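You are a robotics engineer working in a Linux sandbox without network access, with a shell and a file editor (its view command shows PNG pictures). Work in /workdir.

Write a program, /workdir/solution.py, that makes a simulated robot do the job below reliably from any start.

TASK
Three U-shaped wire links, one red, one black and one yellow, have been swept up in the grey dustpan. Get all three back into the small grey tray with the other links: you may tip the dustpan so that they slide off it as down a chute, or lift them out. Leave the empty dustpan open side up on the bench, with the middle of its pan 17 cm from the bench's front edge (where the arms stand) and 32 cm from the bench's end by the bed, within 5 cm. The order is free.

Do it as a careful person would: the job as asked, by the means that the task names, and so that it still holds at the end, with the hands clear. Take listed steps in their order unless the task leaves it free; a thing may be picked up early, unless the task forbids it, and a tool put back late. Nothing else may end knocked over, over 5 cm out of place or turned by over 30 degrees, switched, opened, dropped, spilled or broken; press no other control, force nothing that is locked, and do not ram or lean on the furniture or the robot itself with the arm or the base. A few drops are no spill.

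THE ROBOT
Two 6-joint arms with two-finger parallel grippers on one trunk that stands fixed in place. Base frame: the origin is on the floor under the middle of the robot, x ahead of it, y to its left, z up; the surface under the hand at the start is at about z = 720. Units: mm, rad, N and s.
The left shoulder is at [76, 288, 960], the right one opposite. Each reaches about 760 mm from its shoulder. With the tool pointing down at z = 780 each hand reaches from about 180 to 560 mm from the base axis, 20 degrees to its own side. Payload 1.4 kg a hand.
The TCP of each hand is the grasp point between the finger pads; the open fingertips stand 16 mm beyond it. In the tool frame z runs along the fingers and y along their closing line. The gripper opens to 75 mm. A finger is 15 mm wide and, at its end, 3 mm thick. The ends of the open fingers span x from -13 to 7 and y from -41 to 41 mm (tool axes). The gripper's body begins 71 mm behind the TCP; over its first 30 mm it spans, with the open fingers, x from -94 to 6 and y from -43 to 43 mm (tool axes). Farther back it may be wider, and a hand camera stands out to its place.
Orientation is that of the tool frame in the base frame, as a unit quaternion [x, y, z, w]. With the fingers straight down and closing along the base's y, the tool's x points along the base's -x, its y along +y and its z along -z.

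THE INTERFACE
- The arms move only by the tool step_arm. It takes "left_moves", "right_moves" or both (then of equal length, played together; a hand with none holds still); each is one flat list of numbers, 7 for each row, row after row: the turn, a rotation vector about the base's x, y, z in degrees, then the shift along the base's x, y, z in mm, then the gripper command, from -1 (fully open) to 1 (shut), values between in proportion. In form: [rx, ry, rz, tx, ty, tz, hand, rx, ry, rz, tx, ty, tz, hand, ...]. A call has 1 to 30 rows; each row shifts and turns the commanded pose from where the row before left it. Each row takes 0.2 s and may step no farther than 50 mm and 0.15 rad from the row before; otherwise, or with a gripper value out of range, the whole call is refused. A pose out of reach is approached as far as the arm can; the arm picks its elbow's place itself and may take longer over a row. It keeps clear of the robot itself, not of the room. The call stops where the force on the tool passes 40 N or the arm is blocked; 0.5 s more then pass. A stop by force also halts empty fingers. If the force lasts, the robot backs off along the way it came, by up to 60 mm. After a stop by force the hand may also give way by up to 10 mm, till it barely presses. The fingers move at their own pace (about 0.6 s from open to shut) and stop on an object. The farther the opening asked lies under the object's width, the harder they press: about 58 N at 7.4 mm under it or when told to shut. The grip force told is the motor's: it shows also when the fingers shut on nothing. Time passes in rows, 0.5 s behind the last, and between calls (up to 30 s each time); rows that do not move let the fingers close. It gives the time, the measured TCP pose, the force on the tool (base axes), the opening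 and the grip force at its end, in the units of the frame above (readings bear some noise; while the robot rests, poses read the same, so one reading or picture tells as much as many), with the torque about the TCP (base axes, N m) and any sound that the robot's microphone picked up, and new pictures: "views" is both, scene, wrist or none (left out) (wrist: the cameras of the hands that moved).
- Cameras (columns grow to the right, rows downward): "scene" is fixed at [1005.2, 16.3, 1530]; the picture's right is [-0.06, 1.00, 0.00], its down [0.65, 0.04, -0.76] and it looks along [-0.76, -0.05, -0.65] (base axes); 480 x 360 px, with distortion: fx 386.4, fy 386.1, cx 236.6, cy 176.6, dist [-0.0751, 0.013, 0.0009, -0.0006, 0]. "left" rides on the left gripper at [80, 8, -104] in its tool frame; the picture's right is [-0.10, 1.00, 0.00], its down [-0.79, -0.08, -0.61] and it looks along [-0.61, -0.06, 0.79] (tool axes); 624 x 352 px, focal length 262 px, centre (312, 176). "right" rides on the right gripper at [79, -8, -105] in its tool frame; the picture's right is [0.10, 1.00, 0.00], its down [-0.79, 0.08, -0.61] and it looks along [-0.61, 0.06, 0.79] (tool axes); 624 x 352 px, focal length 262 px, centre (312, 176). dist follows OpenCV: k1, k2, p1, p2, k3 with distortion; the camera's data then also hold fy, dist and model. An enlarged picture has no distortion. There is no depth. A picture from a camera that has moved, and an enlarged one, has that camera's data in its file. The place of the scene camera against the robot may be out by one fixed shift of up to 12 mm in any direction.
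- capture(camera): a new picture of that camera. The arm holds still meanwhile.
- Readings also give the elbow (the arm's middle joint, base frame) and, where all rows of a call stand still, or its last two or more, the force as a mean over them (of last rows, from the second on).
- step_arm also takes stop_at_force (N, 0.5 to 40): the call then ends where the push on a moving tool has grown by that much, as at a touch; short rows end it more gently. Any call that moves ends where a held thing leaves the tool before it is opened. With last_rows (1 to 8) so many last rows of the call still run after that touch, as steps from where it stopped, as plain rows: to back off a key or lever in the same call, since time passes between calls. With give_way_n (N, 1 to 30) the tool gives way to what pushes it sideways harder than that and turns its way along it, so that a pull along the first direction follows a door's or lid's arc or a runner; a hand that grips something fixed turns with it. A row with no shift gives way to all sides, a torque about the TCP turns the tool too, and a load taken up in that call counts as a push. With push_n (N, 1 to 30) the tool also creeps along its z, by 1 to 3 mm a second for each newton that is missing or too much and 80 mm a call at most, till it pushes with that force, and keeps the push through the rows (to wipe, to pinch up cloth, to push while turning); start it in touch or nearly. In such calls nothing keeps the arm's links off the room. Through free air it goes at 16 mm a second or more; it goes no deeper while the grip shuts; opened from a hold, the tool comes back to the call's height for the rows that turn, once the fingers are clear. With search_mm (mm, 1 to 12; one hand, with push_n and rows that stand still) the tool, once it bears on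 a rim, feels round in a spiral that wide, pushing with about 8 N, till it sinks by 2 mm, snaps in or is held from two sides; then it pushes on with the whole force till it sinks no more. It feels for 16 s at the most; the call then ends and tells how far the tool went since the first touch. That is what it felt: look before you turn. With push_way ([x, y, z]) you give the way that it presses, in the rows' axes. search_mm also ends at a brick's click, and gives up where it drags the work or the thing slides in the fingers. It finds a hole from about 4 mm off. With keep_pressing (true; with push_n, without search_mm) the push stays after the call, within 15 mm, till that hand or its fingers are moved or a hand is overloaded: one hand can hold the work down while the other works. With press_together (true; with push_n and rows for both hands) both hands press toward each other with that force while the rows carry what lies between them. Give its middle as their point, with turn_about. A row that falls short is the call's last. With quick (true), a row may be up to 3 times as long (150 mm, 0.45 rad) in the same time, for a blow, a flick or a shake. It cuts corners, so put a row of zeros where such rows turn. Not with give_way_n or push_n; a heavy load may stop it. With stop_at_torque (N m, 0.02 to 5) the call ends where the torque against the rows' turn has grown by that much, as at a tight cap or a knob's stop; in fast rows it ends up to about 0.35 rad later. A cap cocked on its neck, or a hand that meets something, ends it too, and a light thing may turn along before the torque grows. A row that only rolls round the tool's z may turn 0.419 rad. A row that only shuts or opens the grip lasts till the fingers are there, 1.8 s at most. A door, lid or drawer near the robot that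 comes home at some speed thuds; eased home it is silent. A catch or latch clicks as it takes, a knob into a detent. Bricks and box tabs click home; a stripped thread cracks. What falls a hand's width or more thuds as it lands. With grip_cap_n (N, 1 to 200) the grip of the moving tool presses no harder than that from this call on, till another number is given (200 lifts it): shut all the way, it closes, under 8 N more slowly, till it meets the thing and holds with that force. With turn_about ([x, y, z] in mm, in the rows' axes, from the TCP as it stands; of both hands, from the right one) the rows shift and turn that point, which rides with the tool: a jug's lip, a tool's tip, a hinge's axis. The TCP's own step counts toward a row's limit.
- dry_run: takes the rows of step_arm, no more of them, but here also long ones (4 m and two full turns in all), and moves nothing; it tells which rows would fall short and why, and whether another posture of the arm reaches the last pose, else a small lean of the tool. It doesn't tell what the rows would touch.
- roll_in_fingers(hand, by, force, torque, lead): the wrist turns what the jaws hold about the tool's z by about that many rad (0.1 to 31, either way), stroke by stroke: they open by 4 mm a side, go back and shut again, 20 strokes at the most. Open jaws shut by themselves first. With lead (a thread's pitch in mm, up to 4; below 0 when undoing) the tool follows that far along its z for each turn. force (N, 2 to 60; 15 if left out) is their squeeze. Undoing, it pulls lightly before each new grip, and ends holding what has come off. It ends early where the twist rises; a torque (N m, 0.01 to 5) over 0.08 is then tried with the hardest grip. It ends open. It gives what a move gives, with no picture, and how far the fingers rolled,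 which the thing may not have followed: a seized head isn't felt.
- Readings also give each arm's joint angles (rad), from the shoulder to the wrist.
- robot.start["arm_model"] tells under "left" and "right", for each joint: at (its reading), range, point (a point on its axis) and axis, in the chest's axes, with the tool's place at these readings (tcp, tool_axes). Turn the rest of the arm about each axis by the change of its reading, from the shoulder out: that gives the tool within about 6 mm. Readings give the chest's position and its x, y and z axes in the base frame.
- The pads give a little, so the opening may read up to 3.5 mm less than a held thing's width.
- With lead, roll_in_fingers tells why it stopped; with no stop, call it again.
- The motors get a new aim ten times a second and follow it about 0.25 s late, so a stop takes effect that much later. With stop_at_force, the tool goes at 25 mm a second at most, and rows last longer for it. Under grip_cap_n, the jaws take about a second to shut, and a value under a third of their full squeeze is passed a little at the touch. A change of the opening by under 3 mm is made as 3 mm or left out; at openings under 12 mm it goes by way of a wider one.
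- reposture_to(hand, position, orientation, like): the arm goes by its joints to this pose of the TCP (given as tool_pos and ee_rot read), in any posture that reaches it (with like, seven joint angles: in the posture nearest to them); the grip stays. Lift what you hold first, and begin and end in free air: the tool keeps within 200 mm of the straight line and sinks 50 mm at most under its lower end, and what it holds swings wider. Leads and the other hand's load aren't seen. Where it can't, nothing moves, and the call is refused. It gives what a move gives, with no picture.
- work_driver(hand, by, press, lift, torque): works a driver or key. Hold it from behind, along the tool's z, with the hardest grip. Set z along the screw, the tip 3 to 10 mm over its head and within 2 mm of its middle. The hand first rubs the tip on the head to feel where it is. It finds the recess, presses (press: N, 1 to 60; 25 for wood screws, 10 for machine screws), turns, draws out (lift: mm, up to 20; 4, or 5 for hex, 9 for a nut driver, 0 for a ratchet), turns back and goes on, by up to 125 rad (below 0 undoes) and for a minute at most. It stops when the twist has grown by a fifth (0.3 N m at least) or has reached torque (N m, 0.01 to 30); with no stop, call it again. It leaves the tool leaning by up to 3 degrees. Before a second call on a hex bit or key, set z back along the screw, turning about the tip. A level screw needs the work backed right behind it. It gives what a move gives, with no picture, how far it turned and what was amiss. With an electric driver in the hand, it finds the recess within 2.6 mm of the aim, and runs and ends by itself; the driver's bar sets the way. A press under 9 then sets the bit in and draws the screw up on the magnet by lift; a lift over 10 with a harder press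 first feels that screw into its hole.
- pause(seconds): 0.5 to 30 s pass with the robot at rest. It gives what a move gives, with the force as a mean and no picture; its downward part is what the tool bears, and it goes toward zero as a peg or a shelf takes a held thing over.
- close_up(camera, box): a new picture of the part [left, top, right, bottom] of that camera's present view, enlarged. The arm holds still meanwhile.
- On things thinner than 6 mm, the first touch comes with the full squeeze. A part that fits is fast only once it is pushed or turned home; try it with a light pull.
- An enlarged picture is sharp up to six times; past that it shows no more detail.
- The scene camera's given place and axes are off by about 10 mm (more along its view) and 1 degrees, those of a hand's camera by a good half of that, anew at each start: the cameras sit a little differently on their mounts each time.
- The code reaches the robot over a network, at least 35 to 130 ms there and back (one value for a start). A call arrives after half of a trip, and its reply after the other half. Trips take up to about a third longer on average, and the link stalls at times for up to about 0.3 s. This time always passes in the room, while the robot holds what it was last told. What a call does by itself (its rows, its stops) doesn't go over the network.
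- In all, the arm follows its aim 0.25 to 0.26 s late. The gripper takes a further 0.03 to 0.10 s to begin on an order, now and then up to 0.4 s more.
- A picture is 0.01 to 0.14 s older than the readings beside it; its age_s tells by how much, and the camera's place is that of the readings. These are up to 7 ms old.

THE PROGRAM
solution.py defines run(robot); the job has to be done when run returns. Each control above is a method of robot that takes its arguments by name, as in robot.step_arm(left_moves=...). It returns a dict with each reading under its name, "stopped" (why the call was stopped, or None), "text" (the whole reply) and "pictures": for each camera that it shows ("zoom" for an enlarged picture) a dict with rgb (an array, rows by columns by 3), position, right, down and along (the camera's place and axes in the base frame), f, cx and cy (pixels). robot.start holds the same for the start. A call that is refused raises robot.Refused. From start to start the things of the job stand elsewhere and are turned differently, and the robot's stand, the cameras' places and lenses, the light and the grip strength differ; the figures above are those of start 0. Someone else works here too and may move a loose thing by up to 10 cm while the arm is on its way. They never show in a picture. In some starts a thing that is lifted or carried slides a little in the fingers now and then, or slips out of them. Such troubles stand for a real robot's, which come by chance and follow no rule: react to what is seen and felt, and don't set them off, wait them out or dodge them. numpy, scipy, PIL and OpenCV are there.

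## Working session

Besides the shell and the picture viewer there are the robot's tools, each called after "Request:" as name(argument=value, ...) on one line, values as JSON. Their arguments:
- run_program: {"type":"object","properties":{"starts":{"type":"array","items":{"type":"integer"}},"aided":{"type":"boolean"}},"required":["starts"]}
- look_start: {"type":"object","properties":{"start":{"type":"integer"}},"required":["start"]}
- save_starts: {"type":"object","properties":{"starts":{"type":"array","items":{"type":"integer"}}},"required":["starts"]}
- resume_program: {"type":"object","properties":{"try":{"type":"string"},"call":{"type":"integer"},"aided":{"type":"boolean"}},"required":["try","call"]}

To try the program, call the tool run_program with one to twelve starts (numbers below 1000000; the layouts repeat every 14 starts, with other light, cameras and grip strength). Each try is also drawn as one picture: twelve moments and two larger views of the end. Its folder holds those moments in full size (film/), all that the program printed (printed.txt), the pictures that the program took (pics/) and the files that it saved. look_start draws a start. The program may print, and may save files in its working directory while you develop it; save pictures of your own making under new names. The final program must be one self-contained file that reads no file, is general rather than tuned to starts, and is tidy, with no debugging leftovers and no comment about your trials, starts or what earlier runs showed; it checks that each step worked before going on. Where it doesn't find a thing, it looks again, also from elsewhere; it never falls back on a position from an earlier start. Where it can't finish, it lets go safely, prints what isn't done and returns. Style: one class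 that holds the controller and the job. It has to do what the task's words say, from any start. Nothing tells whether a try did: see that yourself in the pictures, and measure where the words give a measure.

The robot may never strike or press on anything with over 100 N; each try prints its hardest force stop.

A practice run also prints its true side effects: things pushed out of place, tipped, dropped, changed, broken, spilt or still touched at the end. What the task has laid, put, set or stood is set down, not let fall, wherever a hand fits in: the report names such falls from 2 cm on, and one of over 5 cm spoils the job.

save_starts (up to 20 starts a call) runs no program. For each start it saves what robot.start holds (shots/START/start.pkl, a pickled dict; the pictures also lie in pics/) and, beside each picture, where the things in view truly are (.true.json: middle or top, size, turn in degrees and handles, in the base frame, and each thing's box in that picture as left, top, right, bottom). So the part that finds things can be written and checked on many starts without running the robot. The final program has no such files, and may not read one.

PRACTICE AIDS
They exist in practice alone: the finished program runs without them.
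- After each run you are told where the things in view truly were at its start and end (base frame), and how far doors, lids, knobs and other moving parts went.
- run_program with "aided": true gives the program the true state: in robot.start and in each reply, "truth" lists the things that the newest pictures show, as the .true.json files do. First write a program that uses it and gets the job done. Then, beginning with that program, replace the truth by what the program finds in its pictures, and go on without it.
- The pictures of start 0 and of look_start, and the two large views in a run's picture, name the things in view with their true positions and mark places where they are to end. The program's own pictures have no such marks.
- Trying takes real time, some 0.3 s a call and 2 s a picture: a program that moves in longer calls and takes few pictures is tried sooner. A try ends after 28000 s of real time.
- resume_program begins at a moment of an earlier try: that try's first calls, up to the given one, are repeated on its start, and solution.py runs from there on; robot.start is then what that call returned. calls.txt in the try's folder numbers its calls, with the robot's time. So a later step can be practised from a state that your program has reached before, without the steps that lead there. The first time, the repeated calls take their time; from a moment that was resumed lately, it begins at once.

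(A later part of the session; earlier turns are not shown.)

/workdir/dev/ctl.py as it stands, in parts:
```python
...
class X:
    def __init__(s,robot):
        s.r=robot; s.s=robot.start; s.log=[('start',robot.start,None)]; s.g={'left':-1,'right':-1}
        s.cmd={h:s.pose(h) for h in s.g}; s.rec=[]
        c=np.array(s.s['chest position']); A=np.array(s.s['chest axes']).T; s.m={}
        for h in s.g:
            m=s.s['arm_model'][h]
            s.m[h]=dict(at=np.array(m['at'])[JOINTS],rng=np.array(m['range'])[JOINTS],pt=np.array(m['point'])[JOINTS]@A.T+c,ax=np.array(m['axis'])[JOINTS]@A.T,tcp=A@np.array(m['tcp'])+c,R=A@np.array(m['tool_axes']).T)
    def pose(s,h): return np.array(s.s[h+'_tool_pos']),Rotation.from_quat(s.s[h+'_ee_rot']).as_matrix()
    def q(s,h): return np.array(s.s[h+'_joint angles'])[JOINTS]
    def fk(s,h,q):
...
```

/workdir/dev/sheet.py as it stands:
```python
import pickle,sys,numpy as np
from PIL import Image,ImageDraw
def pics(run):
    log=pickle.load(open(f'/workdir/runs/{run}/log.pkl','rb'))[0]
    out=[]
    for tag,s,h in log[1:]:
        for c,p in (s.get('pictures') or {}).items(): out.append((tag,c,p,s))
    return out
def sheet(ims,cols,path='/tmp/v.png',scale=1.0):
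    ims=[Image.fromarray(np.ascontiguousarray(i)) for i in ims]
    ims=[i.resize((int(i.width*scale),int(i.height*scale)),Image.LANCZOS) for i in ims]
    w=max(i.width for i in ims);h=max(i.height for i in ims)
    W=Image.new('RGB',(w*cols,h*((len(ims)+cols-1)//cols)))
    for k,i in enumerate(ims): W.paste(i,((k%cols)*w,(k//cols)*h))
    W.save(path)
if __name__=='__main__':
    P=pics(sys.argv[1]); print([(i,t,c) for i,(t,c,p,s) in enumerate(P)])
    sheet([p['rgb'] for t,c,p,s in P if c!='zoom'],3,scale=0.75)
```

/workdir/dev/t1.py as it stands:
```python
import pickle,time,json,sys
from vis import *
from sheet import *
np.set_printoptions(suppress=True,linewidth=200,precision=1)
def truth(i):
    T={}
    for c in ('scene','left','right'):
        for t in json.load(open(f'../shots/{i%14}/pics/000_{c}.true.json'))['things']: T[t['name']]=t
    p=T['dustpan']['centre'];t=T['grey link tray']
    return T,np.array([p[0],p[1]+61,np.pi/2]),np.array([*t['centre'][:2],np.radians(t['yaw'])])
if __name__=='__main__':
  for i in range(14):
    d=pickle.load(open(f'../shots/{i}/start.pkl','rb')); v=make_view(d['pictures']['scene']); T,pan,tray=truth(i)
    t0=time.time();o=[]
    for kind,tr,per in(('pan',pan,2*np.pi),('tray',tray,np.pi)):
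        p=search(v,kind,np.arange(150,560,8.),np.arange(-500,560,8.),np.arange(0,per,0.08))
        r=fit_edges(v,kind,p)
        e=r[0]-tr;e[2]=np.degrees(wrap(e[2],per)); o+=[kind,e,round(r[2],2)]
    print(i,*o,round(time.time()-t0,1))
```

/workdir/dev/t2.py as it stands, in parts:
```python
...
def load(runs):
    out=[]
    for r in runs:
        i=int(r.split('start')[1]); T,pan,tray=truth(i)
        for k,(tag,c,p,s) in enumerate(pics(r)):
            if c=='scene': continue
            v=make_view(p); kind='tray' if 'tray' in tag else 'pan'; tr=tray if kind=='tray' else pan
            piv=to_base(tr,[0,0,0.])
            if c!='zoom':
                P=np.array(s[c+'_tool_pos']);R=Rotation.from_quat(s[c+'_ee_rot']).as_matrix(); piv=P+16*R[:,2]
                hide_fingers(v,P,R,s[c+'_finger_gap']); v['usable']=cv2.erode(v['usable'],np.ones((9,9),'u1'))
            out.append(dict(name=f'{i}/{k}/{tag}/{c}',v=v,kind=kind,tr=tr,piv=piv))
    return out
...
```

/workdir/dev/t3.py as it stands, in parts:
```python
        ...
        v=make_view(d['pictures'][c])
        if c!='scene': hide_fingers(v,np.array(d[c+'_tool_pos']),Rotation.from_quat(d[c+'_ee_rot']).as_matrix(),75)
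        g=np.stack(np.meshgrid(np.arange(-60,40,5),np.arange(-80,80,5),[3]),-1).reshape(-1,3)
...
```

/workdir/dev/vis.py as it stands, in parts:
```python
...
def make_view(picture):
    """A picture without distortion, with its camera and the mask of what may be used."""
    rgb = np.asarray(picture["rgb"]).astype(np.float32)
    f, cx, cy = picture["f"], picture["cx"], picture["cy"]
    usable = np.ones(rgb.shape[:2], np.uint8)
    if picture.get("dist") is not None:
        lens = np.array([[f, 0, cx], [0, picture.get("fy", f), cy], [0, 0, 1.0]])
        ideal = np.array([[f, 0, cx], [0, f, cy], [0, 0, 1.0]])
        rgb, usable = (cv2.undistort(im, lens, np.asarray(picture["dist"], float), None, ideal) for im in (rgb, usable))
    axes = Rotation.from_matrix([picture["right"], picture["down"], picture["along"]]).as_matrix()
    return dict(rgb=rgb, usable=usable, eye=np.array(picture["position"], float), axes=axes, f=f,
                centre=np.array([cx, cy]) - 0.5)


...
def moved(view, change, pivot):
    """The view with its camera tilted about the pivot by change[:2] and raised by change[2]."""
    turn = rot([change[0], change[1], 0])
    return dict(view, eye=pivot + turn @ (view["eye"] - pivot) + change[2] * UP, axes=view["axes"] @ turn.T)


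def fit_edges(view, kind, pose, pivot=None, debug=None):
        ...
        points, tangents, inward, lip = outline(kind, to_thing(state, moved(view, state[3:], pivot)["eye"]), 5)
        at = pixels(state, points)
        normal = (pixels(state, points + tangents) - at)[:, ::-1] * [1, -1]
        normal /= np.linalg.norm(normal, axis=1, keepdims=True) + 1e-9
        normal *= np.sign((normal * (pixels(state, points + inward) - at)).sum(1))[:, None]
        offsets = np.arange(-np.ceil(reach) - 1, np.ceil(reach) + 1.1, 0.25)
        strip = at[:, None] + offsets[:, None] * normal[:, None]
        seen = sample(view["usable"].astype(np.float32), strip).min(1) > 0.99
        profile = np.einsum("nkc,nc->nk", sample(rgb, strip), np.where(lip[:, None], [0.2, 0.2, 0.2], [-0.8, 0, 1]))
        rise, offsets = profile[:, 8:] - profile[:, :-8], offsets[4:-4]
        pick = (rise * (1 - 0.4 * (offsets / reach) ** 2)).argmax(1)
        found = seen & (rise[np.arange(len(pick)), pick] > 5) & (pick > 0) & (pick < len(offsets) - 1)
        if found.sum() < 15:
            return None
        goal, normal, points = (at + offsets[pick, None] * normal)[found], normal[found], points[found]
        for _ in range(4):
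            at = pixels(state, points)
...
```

View /tmp/v.png

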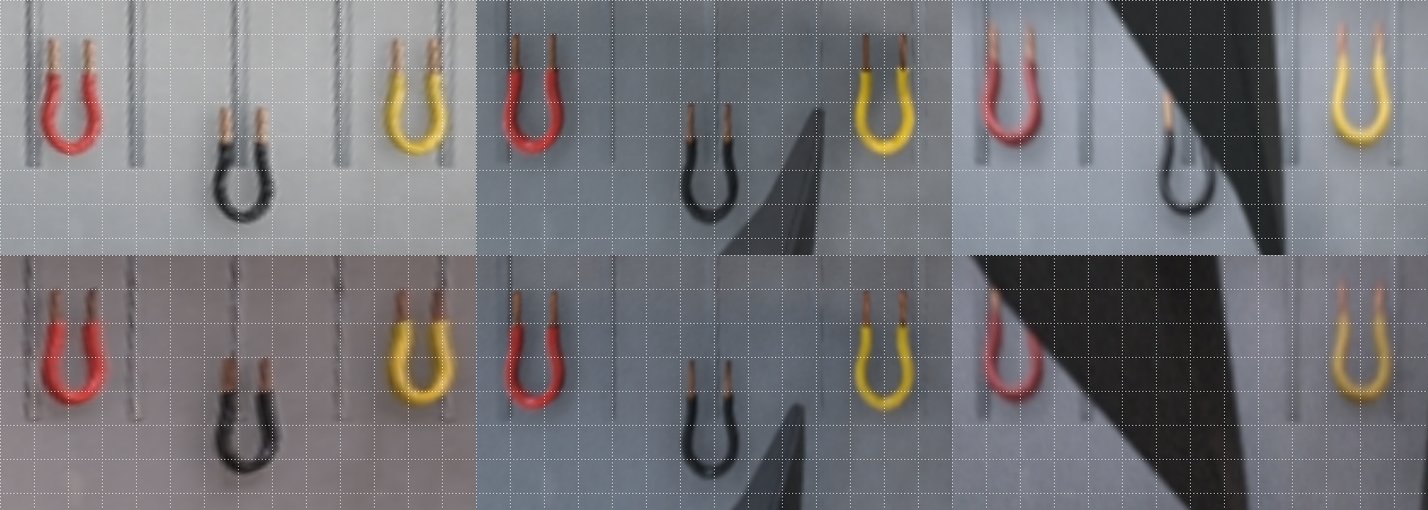

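```bash
cd /workdir/dev; cat > core.py <<'E'
"""Lifts the red, black and yellow links out of the dustpan into the tray, then puts the dustpan in its place.

The scene camera gives the plan of the bench; all places are kept in its frame. Near a thing, a hand's camera fits
that thing's outline and so finds where the fingertips truly are. Links travel low, with the hand upright. Where no
hand reaches both link and tray, one hand sets the link down within reach of the other. Units: mm, rad, N.
"""
import cv2
import numpy as np
from scipy import ndimage
from scipy.spatial.transform import Rotation

HANDS = ("right", "left")
COLOURS = ("yellow", "black", "red")
UP = np.array([0.0, 0.0, 1.0])
BENCH_Z = 720.0
TRIM_WIDTH = 18.0  # the light strip round the bench
GOAL = np.array([170.0, 320.0])  # the pan's middle from the front edge and from the end by the bed

# Things in their own frames: origin on the bench under the middle, x toward the pan's lip or along the tray.
PAN = dict(back=-107.0, knee=-56.0, lip=64.5, nose=100.0, front=110.5, side=122.5, high=52.0, low=5.5, sill=5.0)
HANDLE = dict(root=np.array([-135.0, 0, 47]), butt=np.array([-215.0, 0, 54]), hold=np.array([-165.0, 0, 49.5]),
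              radius=11.6)
TRAY = dict(end=85.0, side=60.0, high=22.0, taper=0.8)
FLOOR = 3.5  # of the pan and of the tray
# The middle line of a link's insulation, from one copper end round the bend, which lies toward +x.
HALF_LINK = np.array([[-6.5, 5.3], [-2, 5.4], [3, 6.3], [8.3, 6.7], [11.7, 5.8], [14.1, 3.4], [15, 0]])
LINK = np.r_[HALF_LINK, HALF_LINK[-2::-1] * [1, -1]]

JOINTS = [0, 1, 3, 4, 5, 6]  # the readings that belong to real joints
FRICTION_LAG = np.array([4, 12, 9, 6, 3, 6]) * 1e-3  # how far each joint trails its aim
TIP = np.array([-1.0, 0, 16])  # the middle of the fingers' ends, tool axes
TIP_CORNER = np.array([6.0, 1.5, 16])  # the corner of a shut finger that its camera sees, tool axes
FULL_GAP, PICK_GAP, DROP_GAP = 75.0, 36.0, 25.0
PARK = dict(right=np.array([230.0, -320, 960]), left=np.array([230.0, 320, 960]))


class Setback(Exception):
    """A step did not work out; the job goes on from a fresh look at the bench."""


def rot(vector):
    return cv2.Rodrigues(np.asarray(vector, float))[0]


def rotvec(matrix):
    return Rotation.from_matrix(matrix).as_rotvec()


def wrap(angle, period=2 * np.pi):
    return (angle + period / 2) % period - period / 2


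def upright(yaw):
    """The tool pointing down, with its camera looking along yaw."""
    return rot(yaw * UP) @ np.diag([-1.0, 1, -1])


def lattice(xs, ys, z=0.0):
    return np.stack(np.meshgrid(xs, ys, [z], indexing="ij"), -1)[:, :, 0]


def to_base(pose, points):
    """The places of points on a thing that stands at pose = (x, y, yaw)."""
    return np.asarray(points, float) @ rot(pose[2] * UP).T + [pose[0], pose[1], BENCH_Z]


def to_thing(pose, points):
    return (np.asarray(points, float) - [pose[0], pose[1], BENCH_Z]) @ rot(pose[2] * UP)


def strung(corners, spacing=5.0):
    """Points along a chain of straight lines."""
    corners = np.asarray(corners, float)
    return np.concatenate([np.linspace(a, b, int(np.linalg.norm(b - a) / spacing) + 2)
                           for a, b in zip(corners, corners[1:])])


def make_view(picture):
    """A picture without distortion, with its camera and the mask of the pixels that may be used."""
    rgb = np.asarray(picture["rgb"]).astype(np.float32)
    f, cx, cy = picture["f"], picture["cx"], picture["cy"]
    usable = np.ones(rgb.shape[:2], np.float32)
    if picture.get("dist") is not None:
        lens = np.array([[f, 0, cx], [0, picture.get("fy", f), cy], [0, 0, 1.0]])
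        ideal = np.array([[f, 0, cx], [0, f, cy], [0, 0, 1.0]])
        rgb, usable = (cv2.undistort(im, lens, np.asarray(picture["dist"], float), None, ideal) for im in (rgb, usable))
    axes = Rotation.from_matrix([picture["right"], picture["down"], picture["along"]]).as_matrix()
    return dict(rgb=rgb, usable=usable, eye=np.array(picture["position"], float), axes=axes, f=f,
                centre=np.array([cx, cy]) - 0.5)


def project(view, points):
    local = (np.asarray(points, float) - view["eye"]) @ view["axes"].T
    return view["centre"] + view["f"] * local[..., :2] / np.maximum(local[..., 2:], 1.0)


def sample(image, pixels):
    grid = np.clip(pixels, -1e4, 1e4).astype(np.float32).reshape(-1, pixels.shape[-2], 2)
    found = cv2.remap(image, grid, None, cv2.INTER_LINEAR, borderValue=0)
    return found.reshape(pixels.shape[:-1] + image.shape[2:])


def lay_out(view, points):
    """The colours at a grid of points, and which of these are in view."""
    pixels = project(view, points)
    return sample(view["rgb"], pixels), sample(view["usable"], pixels) > 0.99


def moved(view, change, pivot):
    """The view with its camera tilted about the pivot by change[:2] and raised by change[2]."""
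    turn = rot([change[0], change[1], 0])
    return dict(view, eye=pivot + turn @ (view["eye"] - pivot) + change[2] * UP, axes=view["axes"] @ turn.T)


def hide_fingers(view, tip, turn, gap):
    """Strikes the gripper from the mask of a hand's view."""
    for s in (-1, 1):
        corners = [(x, s * (gap / 2 + y), z) for xs, ys, z in (((-9, 7), (0, 3), 16), ((-60, 4), (0, 25), -65))
                   for x in xs for y in ys]
        hull = cv2.convexHull(np.round(project(view, tip + (corners - TIP) @ turn.T)).astype(np.int32))
        cv2.fillConvexPoly(view["usable"], hull, 0)
        cv2.polylines(view["usable"], [hull], True, 0, 7)
    view["usable"][int(0.78 * len(view["usable"])):] = 0


def finger_corners(first, second, row):
    """The four fingertips, from left to right, in two pictures that differ only in the gripper's opening."""
    change = np.linalg.norm(cv2.GaussianBlur(first - second, (0, 0), 0.8), axis=2)[:row + 40]
    level = max(12.0, 0.3 * np.percentile(change[row + 15:], 85))
    labels, count = ndimage.label(ndimage.binary_opening(change > level, np.ones((2, 2))))
    corners = []
    for label in range(1, count + 1):
        rows, columns = np.nonzero(labels == label)
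        if len(rows) > 100 and rows.max() == len(change) - 1:
            corners.append((columns[rows <= rows.min() + 2].mean(), rows.min()))
    return np.array(sorted(corners)) if len(corners) == 4 else None


def outline(kind, eye, spacing):
    """Points on those edges of the pan or tray that show from eye (the thing's frame): places, tangents, the ways
    into the greyer side, and their sort: 0 for grey against the bench, 1 for the lip's front, 2 for its back."""
    lines = []

    def wall(outward, top, foot):
        outward = np.array(outward, float)
        faces_eye = (eye - foot[0]) @ outward > 0
        corners = foot if faces_eye else top
        lines.extend((a, b, (UP if faces_eye else -UP) - outward, 0) for a, b in zip(corners, corners[1:]))

    for s in (-1, 1):
        if kind == "tray":
            levels = [(TRAY["end"] - d, TRAY["side"] - d, z) for d, z in ((0, TRAY["high"]), (TRAY["taper"], 0))]
            wall([0, s, 0], *[[(10 - x, s * y, z), (x - 10, s * y, z)] for x, y, z in levels])
            wall([s, 0, 0], *[[(s * x, 10 - y, z), (s * x, y - 10, z)] for x, y, z in levels])
        else:
            y = s * PAN["side"]
            wall([0, s, 0], pan_rim(s), [(PAN["back"], y, 0), (PAN["nose"], y, 0)])
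            wall([-1, 0, 0], *[[(PAN["back"], s * 30, z), (PAN["back"], y, z)] for z in (PAN["high"], 0)])
            across = np.cross(HANDLE["butt"] - HANDLE["root"], eye - HANDLE["root"])
            across *= s * HANDLE["radius"] / np.linalg.norm(across)
            lines.append((HANDLE["root"] + across, HANDLE["butt"] + across, -across, 0))
            lines.append(((PAN["front"], 0, 0.5), (PAN["front"], s * 115, 0.5), -np.eye(3)[0], 1))
            lines.append(((PAN["lip"], 0, PAN["sill"]), (PAN["lip"], s * 108, PAN["sill"]), -np.eye(3)[0], 2))
    rows = []
    for a, b, inward, sort in lines:
        along = np.subtract(b, a)
        length = np.linalg.norm(along)
        count = max(2, round(length / spacing))
        rows += [np.r_[a + along * (i + 0.5) / count, along / length, inward / np.linalg.norm(inward), sort]
                 for i in range(count)]
    rows = np.array(rows)
    return rows[:, :3], rows[:, 3:6], rows[:, 6:9], rows[:, 9].astype(int)


def pan_rim(side):
    return [(PAN[x], side * PAN["side"], PAN[z]) for x, z in (("back", "high"), ("knee", "high"), ("nose", "low"))]


def likely_poses(view, kind, places, yaws, count):
    """Those few distinct poses, out of the given places and yaws, at which the thing's outline suits the picture."""
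    red, green, blue = np.moveaxis(cv2.GaussianBlur(view["rgb"], (0, 0), 1.2) + 6, -1, 0)
    warm, tint = (red - blue) / (red + blue), 1.5 * (2 * green - red - blue) / (2 * green + red + blue)
    grey = np.clip(2.2 - np.hypot(warm + 0.01, tint) / 0.06, 0, 1)
    maps = np.dstack([grey, warm, np.log(red + green + blue), view["usable"]])
    places = places.reshape(-1, 1, 3)
    middle = sample(maps, project(view, places + lattice([-15, 15], [-15, 15], FLOOR).reshape(-1, 3)))
    places = places[(middle[..., 3] * (1 - middle[..., 0])).mean(1) < 0.55]
    if not len(places):
        return []
    scores = []
    for yaw in yaws:
        points, _, inward, sort = outline(kind, to_thing((*places.mean((0, 1))[:2], yaw), view["eye"]), 20)
        inner, outer = (sample(maps, project(view, places + (points + s * inward) @ rot(yaw * UP).T)) for s in (7, -7))
        warmer, darker = (outer[..., 1] - inner[..., 1]) / 0.12, (inner[..., 2] - outer[..., 2]) / 0.6
        step = np.clip(np.choose(sort, [np.maximum(np.abs(warmer), 0.6 * darker), warmer, darker]), -1, 1)
        step = np.where(sort == 1, 0.7 * step, inner[..., 0] * (step + 0.5) - 0.5) - 0.25
        scores.append((step * (inner[..., 3] * outer[..., 3] > 0.99)).sum(1))
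    scores, poses = np.array(scores), []
    while len(poses) < count and scores.max() > 0:
        turn, place = np.unravel_index(scores.argmax(), scores.shape)
        poses.append(np.r_[places[place, 0, :2], yaws[turn]])
        scores[np.ix_(np.abs(wrap(yaws - yaws[turn])) < 0.2,
                      np.linalg.norm(places - places[place], axis=2)[:, 0] < 14)] = 0
    return poses


def fit_edges(view, kind, pose, pivot, tilt_doubt, height_doubt):
    """Refines a thing's pose on the picture's edges, and with it the camera's tilt about the pivot and its height."""
    rgb = cv2.GaussianBlur(view["rgb"], (0, 0), 0.8)
    state = np.r_[pose, 0, 0, 0]
    prior, doubt = state.copy(), np.r_[60, 60, 0.5, tilt_doubt, tilt_doubt, height_doubt]
    nudges = np.diag([0.1, 0.1, 1e-3, 1e-3, 1e-3, 0.1])
    contrasts = np.array([[-0.8, 0, 1], [-1.1, 0, 1], [0.2, 0.2, 0.2]])
    scale = view["f"] / np.linalg.norm(view["eye"] - to_base(pose, np.zeros(3)))

    def pixels(state, points):
        return project(moved(view, state[3:], pivot), to_base(state, points))

    for reach in np.maximum(scale * np.array([12, 10, 8, 6, 4, 3, 2.5]), 3):
        points, tangents, inward, sort = outline(kind, to_thing(state, moved(view, state[3:], pivot)["eye"]), 5)
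        at = pixels(state, points)
        normal = (pixels(state, points + tangents) - at)[:, ::-1] * [1, -1]
        normal /= np.linalg.norm(normal, axis=1, keepdims=True) + 1e-9
        normal *= np.sign((normal * (pixels(state, points + inward) - at)).sum(1))[:, None]
        offsets = np.arange(-np.ceil(reach) - 1, np.ceil(reach) + 1.1, 0.25)
        strip = at[:, None] + offsets[:, None] * normal[:, None]
        usable = sample(view["usable"], strip) > 0.99
        seen = usable[:, len(offsets) // 2 - 8:len(offsets) // 2 + 9].all(1)
        profile = np.einsum("nkc,nc->nk", sample(rgb, strip), contrasts[sort])
        rise, offsets = (profile[:, 8:] - profile[:, :-8]) * usable[:, 8:] * usable[:, :-8], offsets[4:-4]
        peak = (rise * (1 - 0.4 * (offsets / reach) ** 2)).argmax(1)
        found = seen & (rise[np.arange(len(peak)), peak] > 4) & (peak > 0) & (peak < len(offsets) - 1)
        if found.sum() < 15:
            return None
        edge, normal, points = (at + offsets[peak, None] * normal)[found], normal[found], points[found]
        for _ in range(4):
            at = pixels(state, points)
            miss = ((edge - at) * normal).sum(1)
            slopes = np.array([((pixels(state + n, points) - at) * normal).sum(1) / n.sum() for n in nudges]).T
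            weight = 0.2 / (1 + (miss / (0.35 * reach)) ** 2) ** 2
            firmness = slopes.T * weight @ slopes + np.diag(doubt ** -2.0)
            state = state + np.linalg.solve(firmness, slopes.T * weight @ miss + (prior - state) / doubt ** 2)
    hits = (np.abs(miss) < max(1.5, 1.5 * scale)).sum()
    return dict(pose=state[:3], change=state[3:], share=hits / seen.sum(),
                merit=2 * hits - seen.sum() - np.sum(((state - prior) / doubt) ** 2),
                spread=np.sqrt(np.diag(np.linalg.inv(firmness))))


def best_fit(view, kind, poses, pivot, tilt_doubt, height_doubt):
    fits = [fit_edges(view, kind, pose, pivot, tilt_doubt, height_doubt) for pose in poses]
    return max((fit for fit in fits if fit and fit["share"] > 0.65), key=lambda fit: fit["merit"], default=None)


def find_corner(view):
    """The bench's corner between the front edge and the end by the bed, as a pose with x across the bench."""
    def strip(turn, across, along, axis):
        points = to_base((0, 0, turn), lattice(*((across, along) if axis == 0 else (along, across))))
        rgb, usable = (np.moveaxis(a, axis, 0) for a in lay_out(view, points))
        red = ndimage.uniform_filter(np.log(rgb[..., 0] + 8), 3)
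        ridge = np.clip(red[7:-7] - np.maximum(red[:-14], red[14:]), -0.05, 0.15) / 0.15
        wooden = (rgb[..., 0] > 1.15 * rgb[..., 2]) & (rgb[..., 0] < 2.6 * rgb[..., 2])
        score = ndimage.uniform_filter1d((ridge * (usable[:-14] & usable[14:] & wooden[7:-7])).mean(1), 3)
        return score.max(), across[7 + score.argmax()]

    (front_score, front), turn = max((strip(t, np.arange(40, 360, 2.5), np.arange(-520, 520, 5), 0), t)
                                     for t in np.arange(-0.35, 0.35, 0.007))
    (end_score, end), slant = max((strip(turn + t, np.arange(-850, -250, 2.5), front + np.arange(20, 330, 5), 1), t)
                                  for t in np.arange(-0.042, 0.043, 0.014))
    if min(front_score, end_score) < 0.25:
        return None
    end += (front + GOAL[0]) * slant
    return np.r_[to_base((0, 0, turn), [front - TRIM_WIDTH / 2, end - TRIM_WIDTH / 2, 0])[:2], turn]


def thin_marks(rgb, colour):
    """How much each pixel of a layout at 1 mm stands out as wire of that colour, from 0 to 1."""
    red, green, blue = np.moveaxis(rgb + 8, -1, 0)
    if colour == "red":
        strength = (red - green - 1.5 * np.maximum(green - blue, 0)) / (red + green) / 0.25
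    elif colour == "yellow":
        strength = (np.minimum(red, green) - blue) / 55
    else:
        strength = -np.log(np.maximum(red, blue)) / 0.55
    disc = cv2.getStructuringElement(cv2.MORPH_ELLIPSE, (7, 7))
    return np.clip(cv2.morphologyEx(strength, cv2.MORPH_TOPHAT, disc), 0, 1)


def link_pattern(yaw):
    """Weights, at 1 mm, that add up marks on a link so turned and take off those beside it."""
    line = strung(LINK, 0.5) @ rot(yaw * UP)[:2, :2].T
    cells = lattice(np.arange(-23, 24), np.arange(-23, 24))[..., None, :2]
    away = np.linalg.norm(cells - line, axis=-1).min(-1)
    wire, beside = np.clip(1.6 - away, 0, 1), (away > 3) & (away < 5.5)
    return (wire / wire.sum() - beside / beside.sum()).astype(np.float32)


LINK_YAWS = np.radians(np.arange(0, 360, 7.5))
LINK_PATTERNS = [link_pattern(yaw) for yaw in LINK_YAWS]


def find_link(view, colour, middle, radius, allowed=None):
    """The best match for a link near the middle, on its level: the pose, and a score from 0 to 1."""
    steps = np.arange(-radius - 20, radius + 21, 1.0)
    points = lattice(steps, steps, 1.5) + middle
    rgb, usable = lay_out(view, points)
    marks = thin_marks(rgb, colour) * ndimage.binary_erosion(usable, iterations=2)
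    scores = np.array([cv2.filter2D(marks, -1, pattern, borderType=cv2.BORDER_CONSTANT) for pattern in LINK_PATTERNS])
    if allowed is not None:
        scores *= allowed(points)
    turn, row, column = np.unravel_index(scores.argmax(), scores.shape)
    near = scores[np.arange(turn - 2, turn + 3) % len(scores), max(row - 2, 0):row + 3, max(column - 2, 0):column + 3]
    weights = np.maximum(near.max((1, 2)) - 0.85 * near.max(), 1e-9)
    yaw = LINK_YAWS[turn] + LINK_YAWS[1] * np.average(np.arange(-2, 3), weights=weights)
    return np.r_[points[row, column, :2], yaw], float(near.max())


def tray_contents(view, tray):
    """Points, in the tray's frame, at which something lies on its floor."""
    points = lattice(np.arange(-84, 85), np.arange(-59, 60), FLOOR + 1.5)
    rgb, usable = lay_out(view, to_base(tray, points))
    plain = cv2.medianBlur(np.clip(rgb, 0, 255).astype(np.uint8), 15).astype(np.float32)
    odd = np.abs(cv2.GaussianBlur(np.log((rgb + 8) / (plain + 8)), (0, 0), 0.7)).max(2) > 0.085
    eye = to_thing(tray, view["eye"])
    at_rim = points + (eye - points) * (TRAY["high"] - points[..., 2:]) / (eye[2] - points[..., 2:])
    labels, _ = ndimage.label(odd & usable & in_tray(points, 7) & in_tray(at_rim, 6))
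    sizes = np.bincount(labels.ravel())
    return points[(labels > 0) & (sizes[labels] >= 10)][::3]


def in_tray(points, margin=0.0):
    return (np.abs(points[..., 0]) < TRAY["end"] - margin) & (np.abs(points[..., 1]) < TRAY["side"] - margin)


def in_pan(points, margin=0.0):
    return ((points[..., 0] > PAN["back"] + margin) & (points[..., 0] < PAN["front"] - margin)
            & (np.abs(points[..., 1]) < PAN["side"] - margin))


def finger_room(obstacles, places, yaws, gap, length=0.0):
    """The least distance from the obstacles' tops to fingers that stand at each place and yaw and hold a thing so
    long. The fingers widen upward and slant away from their camera."""
    height = np.maximum(obstacles[:, 2] - places[:, None, 2], 0)
    offset = obstacles[:, :2] - places[:, None, :2]
    cos, sin = np.cos(yaws)[:, None], np.sin(yaws)[:, None]
    ahead, aside = offset[..., 0] * cos + offset[..., 1] * sin, offset[..., 1] * cos - offset[..., 0] * sin
    ahead = np.maximum(ahead - np.maximum(9 + 0.6 * height, length / 2), -ahead - max(8, length / 2))
    aside = np.abs(aside) - gap / 2 - 3 - 0.27 * height
    apart = np.hypot(np.maximum(ahead, 0), np.maximum(aside, 0)) + np.minimum(np.maximum(ahead, aside), 0)
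    return apart.min(1)


class LinkReturner:
    """The controller of both arms, and the job."""

    def __init__(self, robot):
        self.robot, self.state = robot, robot.start
        self.arms = {hand: self.read_arm(hand) for hand in HANDS}
        self.aim = {hand: self.reading(hand) for hand in HANDS}  # the commanded pose
        self.aim_lost = dict.fromkeys(HANDS, False)
        self.opening = dict.fromkeys(HANDS, FULL_GAP)
        self.holding = dict.fromkeys(HANDS)  # the height at which the fingertips took hold, over the thing's foot
        self.mount = dict.fromkeys(HANDS)  # how far each camera sits from its given place, tool axes
        self.shift = {hand: np.zeros(3) for hand in HANDS}  # from the fingertips as read to where they are
        self.twist = {hand: np.eye(3) for hand in HANDS}
        self.fixed_at = dict.fromkeys(HANDS)  # the pose at which shift and twist were last measured
        self.things = dict(pan=None, tray=None)
        self.corner = None
        self.links = dict.fromkeys(COLOURS)
        self.lost_at = {}
        self.contents = np.zeros((0, 3))  # what lies in the tray now, and what did at first, in its frame
        self.first_contents = None

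    # ---- The arms

    def read_arm(self, hand):
        model = self.state["arm_model"][hand]
        chest, axes = np.array(self.state["chest position"]), np.array(self.state["chest axes"]).T
        at, limits, points, directions = (np.array(model[key])[JOINTS] for key in ("at", "range", "point", "axis"))
        return dict(at=at, limits=limits, points=points @ axes.T + chest, axes=directions @ axes.T,
                    tcp=axes @ model["tcp"] + chest, turn=axes @ np.array(model["tool_axes"]).T)

    def reading(self, hand):
        return np.array(self.state[hand + "_tool_pos"]), Rotation.from_quat(self.state[hand + "_ee_rot"]).as_matrix()

    def gap(self, hand):
        return self.state[hand + "_finger_gap"]

    def tip(self, hand):
        """Where the fingertips are, and how the tool is turned."""
        tcp, turn = self.reading(hand)
        return tcp + turn @ TIP + self.shift[hand], self.twist[hand] @ turn

    def forward(self, hand, angles):
        """The TCP's place and turn at these joint angles, and the joints' points and axes."""
        arm, turn, offset, points, axes = self.arms[hand], np.eye(3), np.zeros(3), [], []
        for point, axis, angle in zip(arm["points"], arm["axes"], angles - arm["at"]):
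            points.append(turn @ point + offset)
            axes.append(turn @ axis)
            step = rot(axis * angle)
            offset, turn = offset + turn @ (point - step @ point), turn @ step
        return turn @ arm["tcp"] + offset, turn @ arm["turn"], np.array(points), np.array(axes)

    def inverse(self, hand, tcp, turn, angles=None):
        """The joint angles for a pose, near the given ones or else in the usual posture."""
        arm = self.arms[hand]
        if angles is None:
            angles = arm["at"].copy()
            now, then = ((point - arm["points"][0])[:2] for point in (arm["points"][3], tcp - 43 * turn[:, 0]))
            angles[0] += arm["axes"][0, 2] * wrap(np.arctan2(*then[::-1]) - np.arctan2(*now[::-1]))
            _, facing, _, axes = self.forward(hand, angles)
            angles[5] = wrap(angles[5] + rotvec(turn @ facing.T) @ axes[5])
        for _ in range(80):
            place, facing, points, axes = self.forward(hand, angles)
            error = np.r_[tcp - place, 200 * rotvec(turn @ facing.T)]
            if np.linalg.norm(error) < 0.05:
                return angles
            slopes = np.r_[np.cross(axes, place - points).T, 200 * axes.T]
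            step = np.linalg.solve(slopes.T @ slopes + 25 * np.eye(6), slopes.T @ error)
            angles = np.clip(angles + step / max(1, np.abs(step).max() / 0.4), *arm["limits"].T)
        raise Setback(f"the {hand} hand can't reach {np.round(tcp)}")

    def strain(self, hand, places, yaws, slack=0.0):
        """How awkward it is to stand upright with the fingertips at each place and yaw; infinite out of reach."""
        base, shoulder = self.arms[hand]["points"][:2]
        places = places - self.shift[hand]
        yaws = yaws - rotvec(self.twist[hand])[2]
        wrist = places[..., :2] + 42 * np.stack([np.cos(yaws), np.sin(yaws)], -1) - base[:2]
        radius = np.linalg.norm(wrist, axis=-1)
        stretch = np.hypot(radius - np.linalg.norm((shoulder - base)[:2]), places[..., 2] + 256 - shoulder[2])
        roll = np.degrees(np.abs(wrap(yaws - np.arctan2(wrist[..., 1], wrist[..., 0]))))
        inner = np.minimum(radius, np.linalg.norm(places[..., :2] - base[:2], axis=-1))
        strain = np.maximum(stretch - 440, 0) / 10 + np.maximum(roll - 70, 0) / 15 + np.maximum(220 - inner, 0) / 15
        return np.where((stretch < 488 + slack) & (roll < 106 + slack / 3) & (inner > 160 - slack), strain, np.inf)

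    def send(self, hand, poses, **options):
        """Plays commanded poses, one a row."""
        rows, grip = [], float(np.clip(1 - 2 * self.opening[hand] / FULL_GAP, -1, 1))
        last = self.aim[hand]
        for tcp, turn in poses:
            rows += [*map(float, np.degrees(rotvec(turn @ last[1].T))), *map(float, tcp - last[0]), grip]
            last = tcp, turn
        try:
            self.state = self.robot.step_arm(**{hand + "_moves": rows}, **options)
        except self.robot.Refused as refusal:
            raise Setback(f"a move was refused: {refusal}")
        self.aim[hand] = last
        if self.state["stopped"] or "out of reach" in self.state["text"]:
            self.aim[hand], self.aim_lost[hand] = self.reading(hand), True
            raise Setback(f"the {hand} hand stopped short: {self.state['stopped'] or 'out of reach'}")

    def move(self, hand, place, yaw=None, step=25.0, touching=False):
        """Takes the fingertips along a straight line. Each joint is led by the lag that its friction gives it."""
        turn = self.twist[hand].T @ (self.tip(hand)[1] if yaw is None else upright(yaw))
        goal = place - self.shift[hand] - turn @ TIP
        start = self.reading(hand)
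        first = self.inverse(hand, *start, np.array(self.state[hand + "_joint angles"])[JOINTS])
        last = self.inverse(hand, goal, turn)
        lead = self.inverse(hand, *self.aim[hand], first) - first
        count = int(max(np.linalg.norm(goal - start[0]) / step, np.abs(last - first).max() / 0.07,
                        np.linalg.norm(rotvec(turn @ start[1].T)) / 0.08)) + 3
        poses, angles, passed = [], first, first
        for part in np.arange(1, count + 1) / count:
            part = 0.4 * part + 0.3 * (1 - np.cos(np.pi * part))
            facing = self.forward(hand, first + part * (last - first))[1]
            angles = self.inverse(hand, start[0] + part * (goal - start[0]), facing, angles)
            moving = np.abs(angles - passed) > 0.0015
            lead = np.where(moving, np.sign(angles - passed) * FRICTION_LAG, lead)
            passed = np.where(moving, angles, passed)
            poses.append(self.forward(hand, angles + lead)[:2])
        for i in range(0, count, 30):
            self.send(hand, poses[i:i + 30])
        if not touching:
            self.refresh_aim(hand, angles, lead)

    def refresh_aim(self, hand, angles, lead):
        """After a move through free air, what the joints miss tells of an error in the aim as it is kept here."""
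        miss = self.inverse(hand, *self.reading(hand), angles) - angles
        if self.aim_lost[hand] or np.abs(miss).max() < 0.03:
            self.aim[hand] = self.forward(hand, angles + lead + (1 if self.aim_lost[hand] else 0.25) * miss)[:2]
            self.aim_lost[hand] = False

    def settle(self, hand, place, yaw, within=2.5, step=15.0):
        for _ in range(3):
            self.move(hand, place, yaw, step)
            if np.linalg.norm(self.tip(hand)[0] - place) < within:
                return
        if np.linalg.norm(self.tip(hand)[0] - place) > within + 6:
            raise Setback(f"the {hand} hand doesn't get to {np.round(place)}")

    def rise(self, hand, z, step=15.0):
        self.move(hand, np.r_[self.tip(hand)[0][:2], z], step=step)

    def grip(self, hand, opening, force=20.0, **options):
        self.opening[hand] = opening
        self.send(hand, [self.aim[hand]] * 2, grip_cap_n=force, **options)

    def park(self, hand):
        """Lifts an empty hand clear and takes it to its own side."""
        place = self.tip(hand)[0]
        if np.linalg.norm(place - PARK[hand]) < 70:
            return
        if place[2] < BENCH_Z + 85:
            self.rise(hand, BENCH_Z + 50)
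            base = self.arms[hand]["points"][0]
            inward = np.r_[(base - place)[:2], 0] * 0.03
            self.move(hand, np.r_[place[:2], BENCH_Z + 95] + inward)
        self.move(hand, PARK[hand], 0.0, step=32)

    # ---- Seeing

    def hand_view(self, hand):
        """A picture from the hand at rest, with its camera where it is believed to be."""
        self.send(hand, [self.aim[hand]], views="wrist")
        view = make_view(self.state["pictures"][hand])
        (tcp, read), (tip, turn) = self.reading(hand), self.tip(hand)
        mount = np.zeros(3) if self.mount[hand] is None else self.mount[hand]
        view["eye"] = tip + turn @ (read.T @ (view["eye"] - tcp) + mount - TIP)
        view["axes"] = view["axes"] @ self.twist[hand].T
        hide_fingers(view, tip, turn, self.gap(hand))
        return view

    def calibrate(self, hand):
        """Finds where the camera sits against the fingers, from their tips at two openings."""
        for offset in ([0, 0, 0], [30, 0, -50], [0, 60, -20], [20, -60, -60], [60, 0, 0]):
            if any(offset):
                self.move(hand, PARK[hand] + offset, 0.0)
            views, gaps = [], []
            for opening in (FULL_GAP, 22.0):
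                self.grip(hand, opening)
                views.append(self.hand_view(hand))
                gaps.append(self.gap(hand))
            tip, turn = self.tip(hand)
            corners = np.array([(TIP_CORNER + [0, gaps[i] / 2, 0]) * [1, s, 1]
                                for i, s in ((0, -1), (1, -1), (1, 1), (0, 1))])

            def pixels(mount):
                return project(views[1], tip + (corners - TIP - mount) @ turn.T).ravel()

            seen = finger_corners(views[0]["rgb"], views[1]["rgb"], int(pixels(0)[1::2].mean()) + 8)
            if seen is None:
                continue
            mount = np.zeros(3)
            for _ in range(5):
                slopes = np.array([pixels(mount + nudge) - pixels(mount) for nudge in np.eye(3)]).T
                mount += np.linalg.lstsq(slopes, seen.ravel() - pixels(mount), rcond=None)[0]
            if np.abs(seen.ravel() - pixels(mount)).max() < 2.5 and np.linalg.norm(mount) < 30:
                self.mount[hand] = mount
                return
        raise Setback(f"the {hand} camera doesn't make out the fingertips")

    def locate(self, hand, kind):
        """Fits the pan or the tray in a new picture from the hand. That corrects the hand's pose, or the thing's if
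        it has been moved. Gives the corrected view, and whether the thing was found."""
        view, pose, (tip, turn) = self.hand_view(hand), self.things[kind], self.tip(hand)
        stale = 1.0
        if self.fixed_at[hand] is not None:
            place, facing = self.fixed_at[hand]
            stale = min(1, np.linalg.norm(tip - place) / 400 + np.linalg.norm(rotvec(turn @ facing.T)) / 1.5)
        doubts = 0.008 + 0.04 * stale, 1.2 + 5 * stale
        fit = None
        for span, swing, share in ((48, 0.2, 0.85), (150, 0.7, 0.65)):
            steps = np.arange(-span, span + 1, 6.0)
            yaws = pose[2] + np.arange(-swing, swing + 0.01, 0.05)
            poses = likely_poses(view, kind, lattice(steps, steps) + to_base(pose, np.zeros(3)), yaws, 3)
            fit = best_fit(view, kind, poses + [pose] + ([fit["pose"]] if fit else []), tip, *doubts)
            if fit and fit["share"] > share:
                break
        if not fit or fit["spread"][:2].max() > 4:
            return view, False
        view = moved(view, fit["change"], tip)
        self.twist[hand] = rot([*fit["change"][:2], 0]) @ self.twist[hand]
        self.shift[hand] = self.shift[hand] + fit["change"][2] * UP
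        slide = to_base(pose, to_thing(fit["pose"], tip)) - tip
        swing = wrap(pose[2] - fit["pose"][2])
        if np.linalg.norm(slide) < (50 if self.fixed_at[hand] is None else 10 + 15 * stale) and abs(swing) < 0.14:
            self.twist[hand] = rot(swing * UP) @ self.twist[hand]
            self.shift[hand] = self.shift[hand] + slide
            view["eye"] = to_base(pose, to_thing(fit["pose"], view["eye"]))
            view["axes"] = view["axes"] @ rot(swing * UP).T
        else:
            self.carry_along(kind, fit["pose"])
        self.fixed_at[hand] = self.tip(hand)
        for other in HANDS:
            if self.fixed_at[other] is None:
                self.shift[other] = self.shift[hand] * [1, 1, 0]
        return view, True

    def carry_along(self, kind, pose):
        """Takes a new pose for the pan or the tray, and for the links in it."""
        old, inside = self.things[kind], dict(pan=in_pan, tray=in_tray)[kind]
        for colour, link in self.links.items():
            if link is not None and old is not None and inside(local := to_thing(old, to_base(link, np.zeros(3)))):
                self.links[colour] = np.r_[to_base(pose, local)[:2], link[2] + pose[2] - old[2]]
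        self.things[kind] = pose

    def close_up(self, whole, middle, radius):
        """An enlarged scene picture of the bench round a place."""
        size = np.array(whole["usable"].shape[::-1])
        half = whole["f"] * radius / ((middle - whole["eye"]) @ whole["axes"][2]) * np.array([1, 0.8])
        centre = np.clip(project(whole, middle), half, size - half)
        box = np.clip(np.r_[centre - half, centre + half], 0, np.r_[size, size])
        reply = self.robot.close_up(camera="scene", box=[int(edge) for edge in box])
        return make_view(reply["pictures"]["zoom"])

    def spot_thing(self, whole, kind):
        """Finds the pan or the tray with the scene camera, and gives its close-up."""
        places = lattice(np.arange(120, 600, 8.0), np.arange(-560, 620, 8.0), BENCH_Z).reshape(-1, 3)
        if kind == "tray":
            places = places[~in_pan(to_thing(self.things["pan"], places), -30)]
        period = 2 * np.pi if kind == "pan" else np.pi
        poses = likely_poses(whole, kind, places, np.arange(0, period, 0.075), 3)
        fit = best_fit(whole, kind, poses, whole["eye"], 1e-5, 8)
        if fit:
            middle = to_base(fit["pose"], [-40 if kind == "pan" else 0, 0, 10])
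            view = self.close_up(whole, middle, 200 if kind == "pan" else 125)
            fit = best_fit(view, kind, [fit["pose"]], view["eye"], 1e-5, 8)
        if not fit:
            raise Setback(f"the scene camera doesn't show the {kind}")
        # The fit may have changed the camera's height; the picture is scaled about the thing instead.
        middle = to_base(fit["pose"], np.zeros(3))
        ray = middle - fit["change"][2] * UP - view["eye"]
        place = view["eye"] + ray * (BENCH_Z - view["eye"][2]) / ray[2]
        view["eye"] = place - ray
        yaw = fit["pose"][2]
        if self.things[kind] is not None:
            yaw = self.things[kind][2] + wrap(yaw - self.things[kind][2], period)
        self.carry_along(kind, np.r_[place[:2], yaw])
        return view

    def survey(self):
        """Looks at the bench from the scene camera: its corner, the pan, the tray and the three links."""
        whole = make_view(self.robot.capture(camera="scene")["pictures"]["scene"])
        if self.corner is None:
            self.corner = find_corner(whole)
        views = {kind: self.spot_thing(whole, kind) for kind in self.things}
        self.contents = tray_contents(views["tray"], self.things["tray"])
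        if self.first_contents is None:
            self.first_contents = self.contents
        for colour in COLOURS:
            before = self.links[colour]
            self.links[colour] = self.seek_link(colour, whole, views)
            if self.links[colour] is None and before is not None:
                self.lost_at[colour] = before

    def seek_link(self, colour, whole, views):
        pan, tray = self.things["pan"], self.things["tray"]
        searches = [(views["pan"], pan, 165, lambda points: in_pan(to_thing(pan, points))),
                    (views["tray"], tray, 100, lambda points: in_tray(to_thing(tray, points)) & self.is_new(points))]
        link, score = max((find_link(view, colour, to_base(pose, FLOOR * UP), radius, allowed)
                           for view, pose, radius, allowed in searches), key=lambda match: match[1])
        if score > 0.45:
            return link
        between = to_base((to_base(pan, [PAN["front"], 0, 0]) + to_base(tray, np.zeros(3))) * [0.5, 0.5, 0], np.zeros(3))
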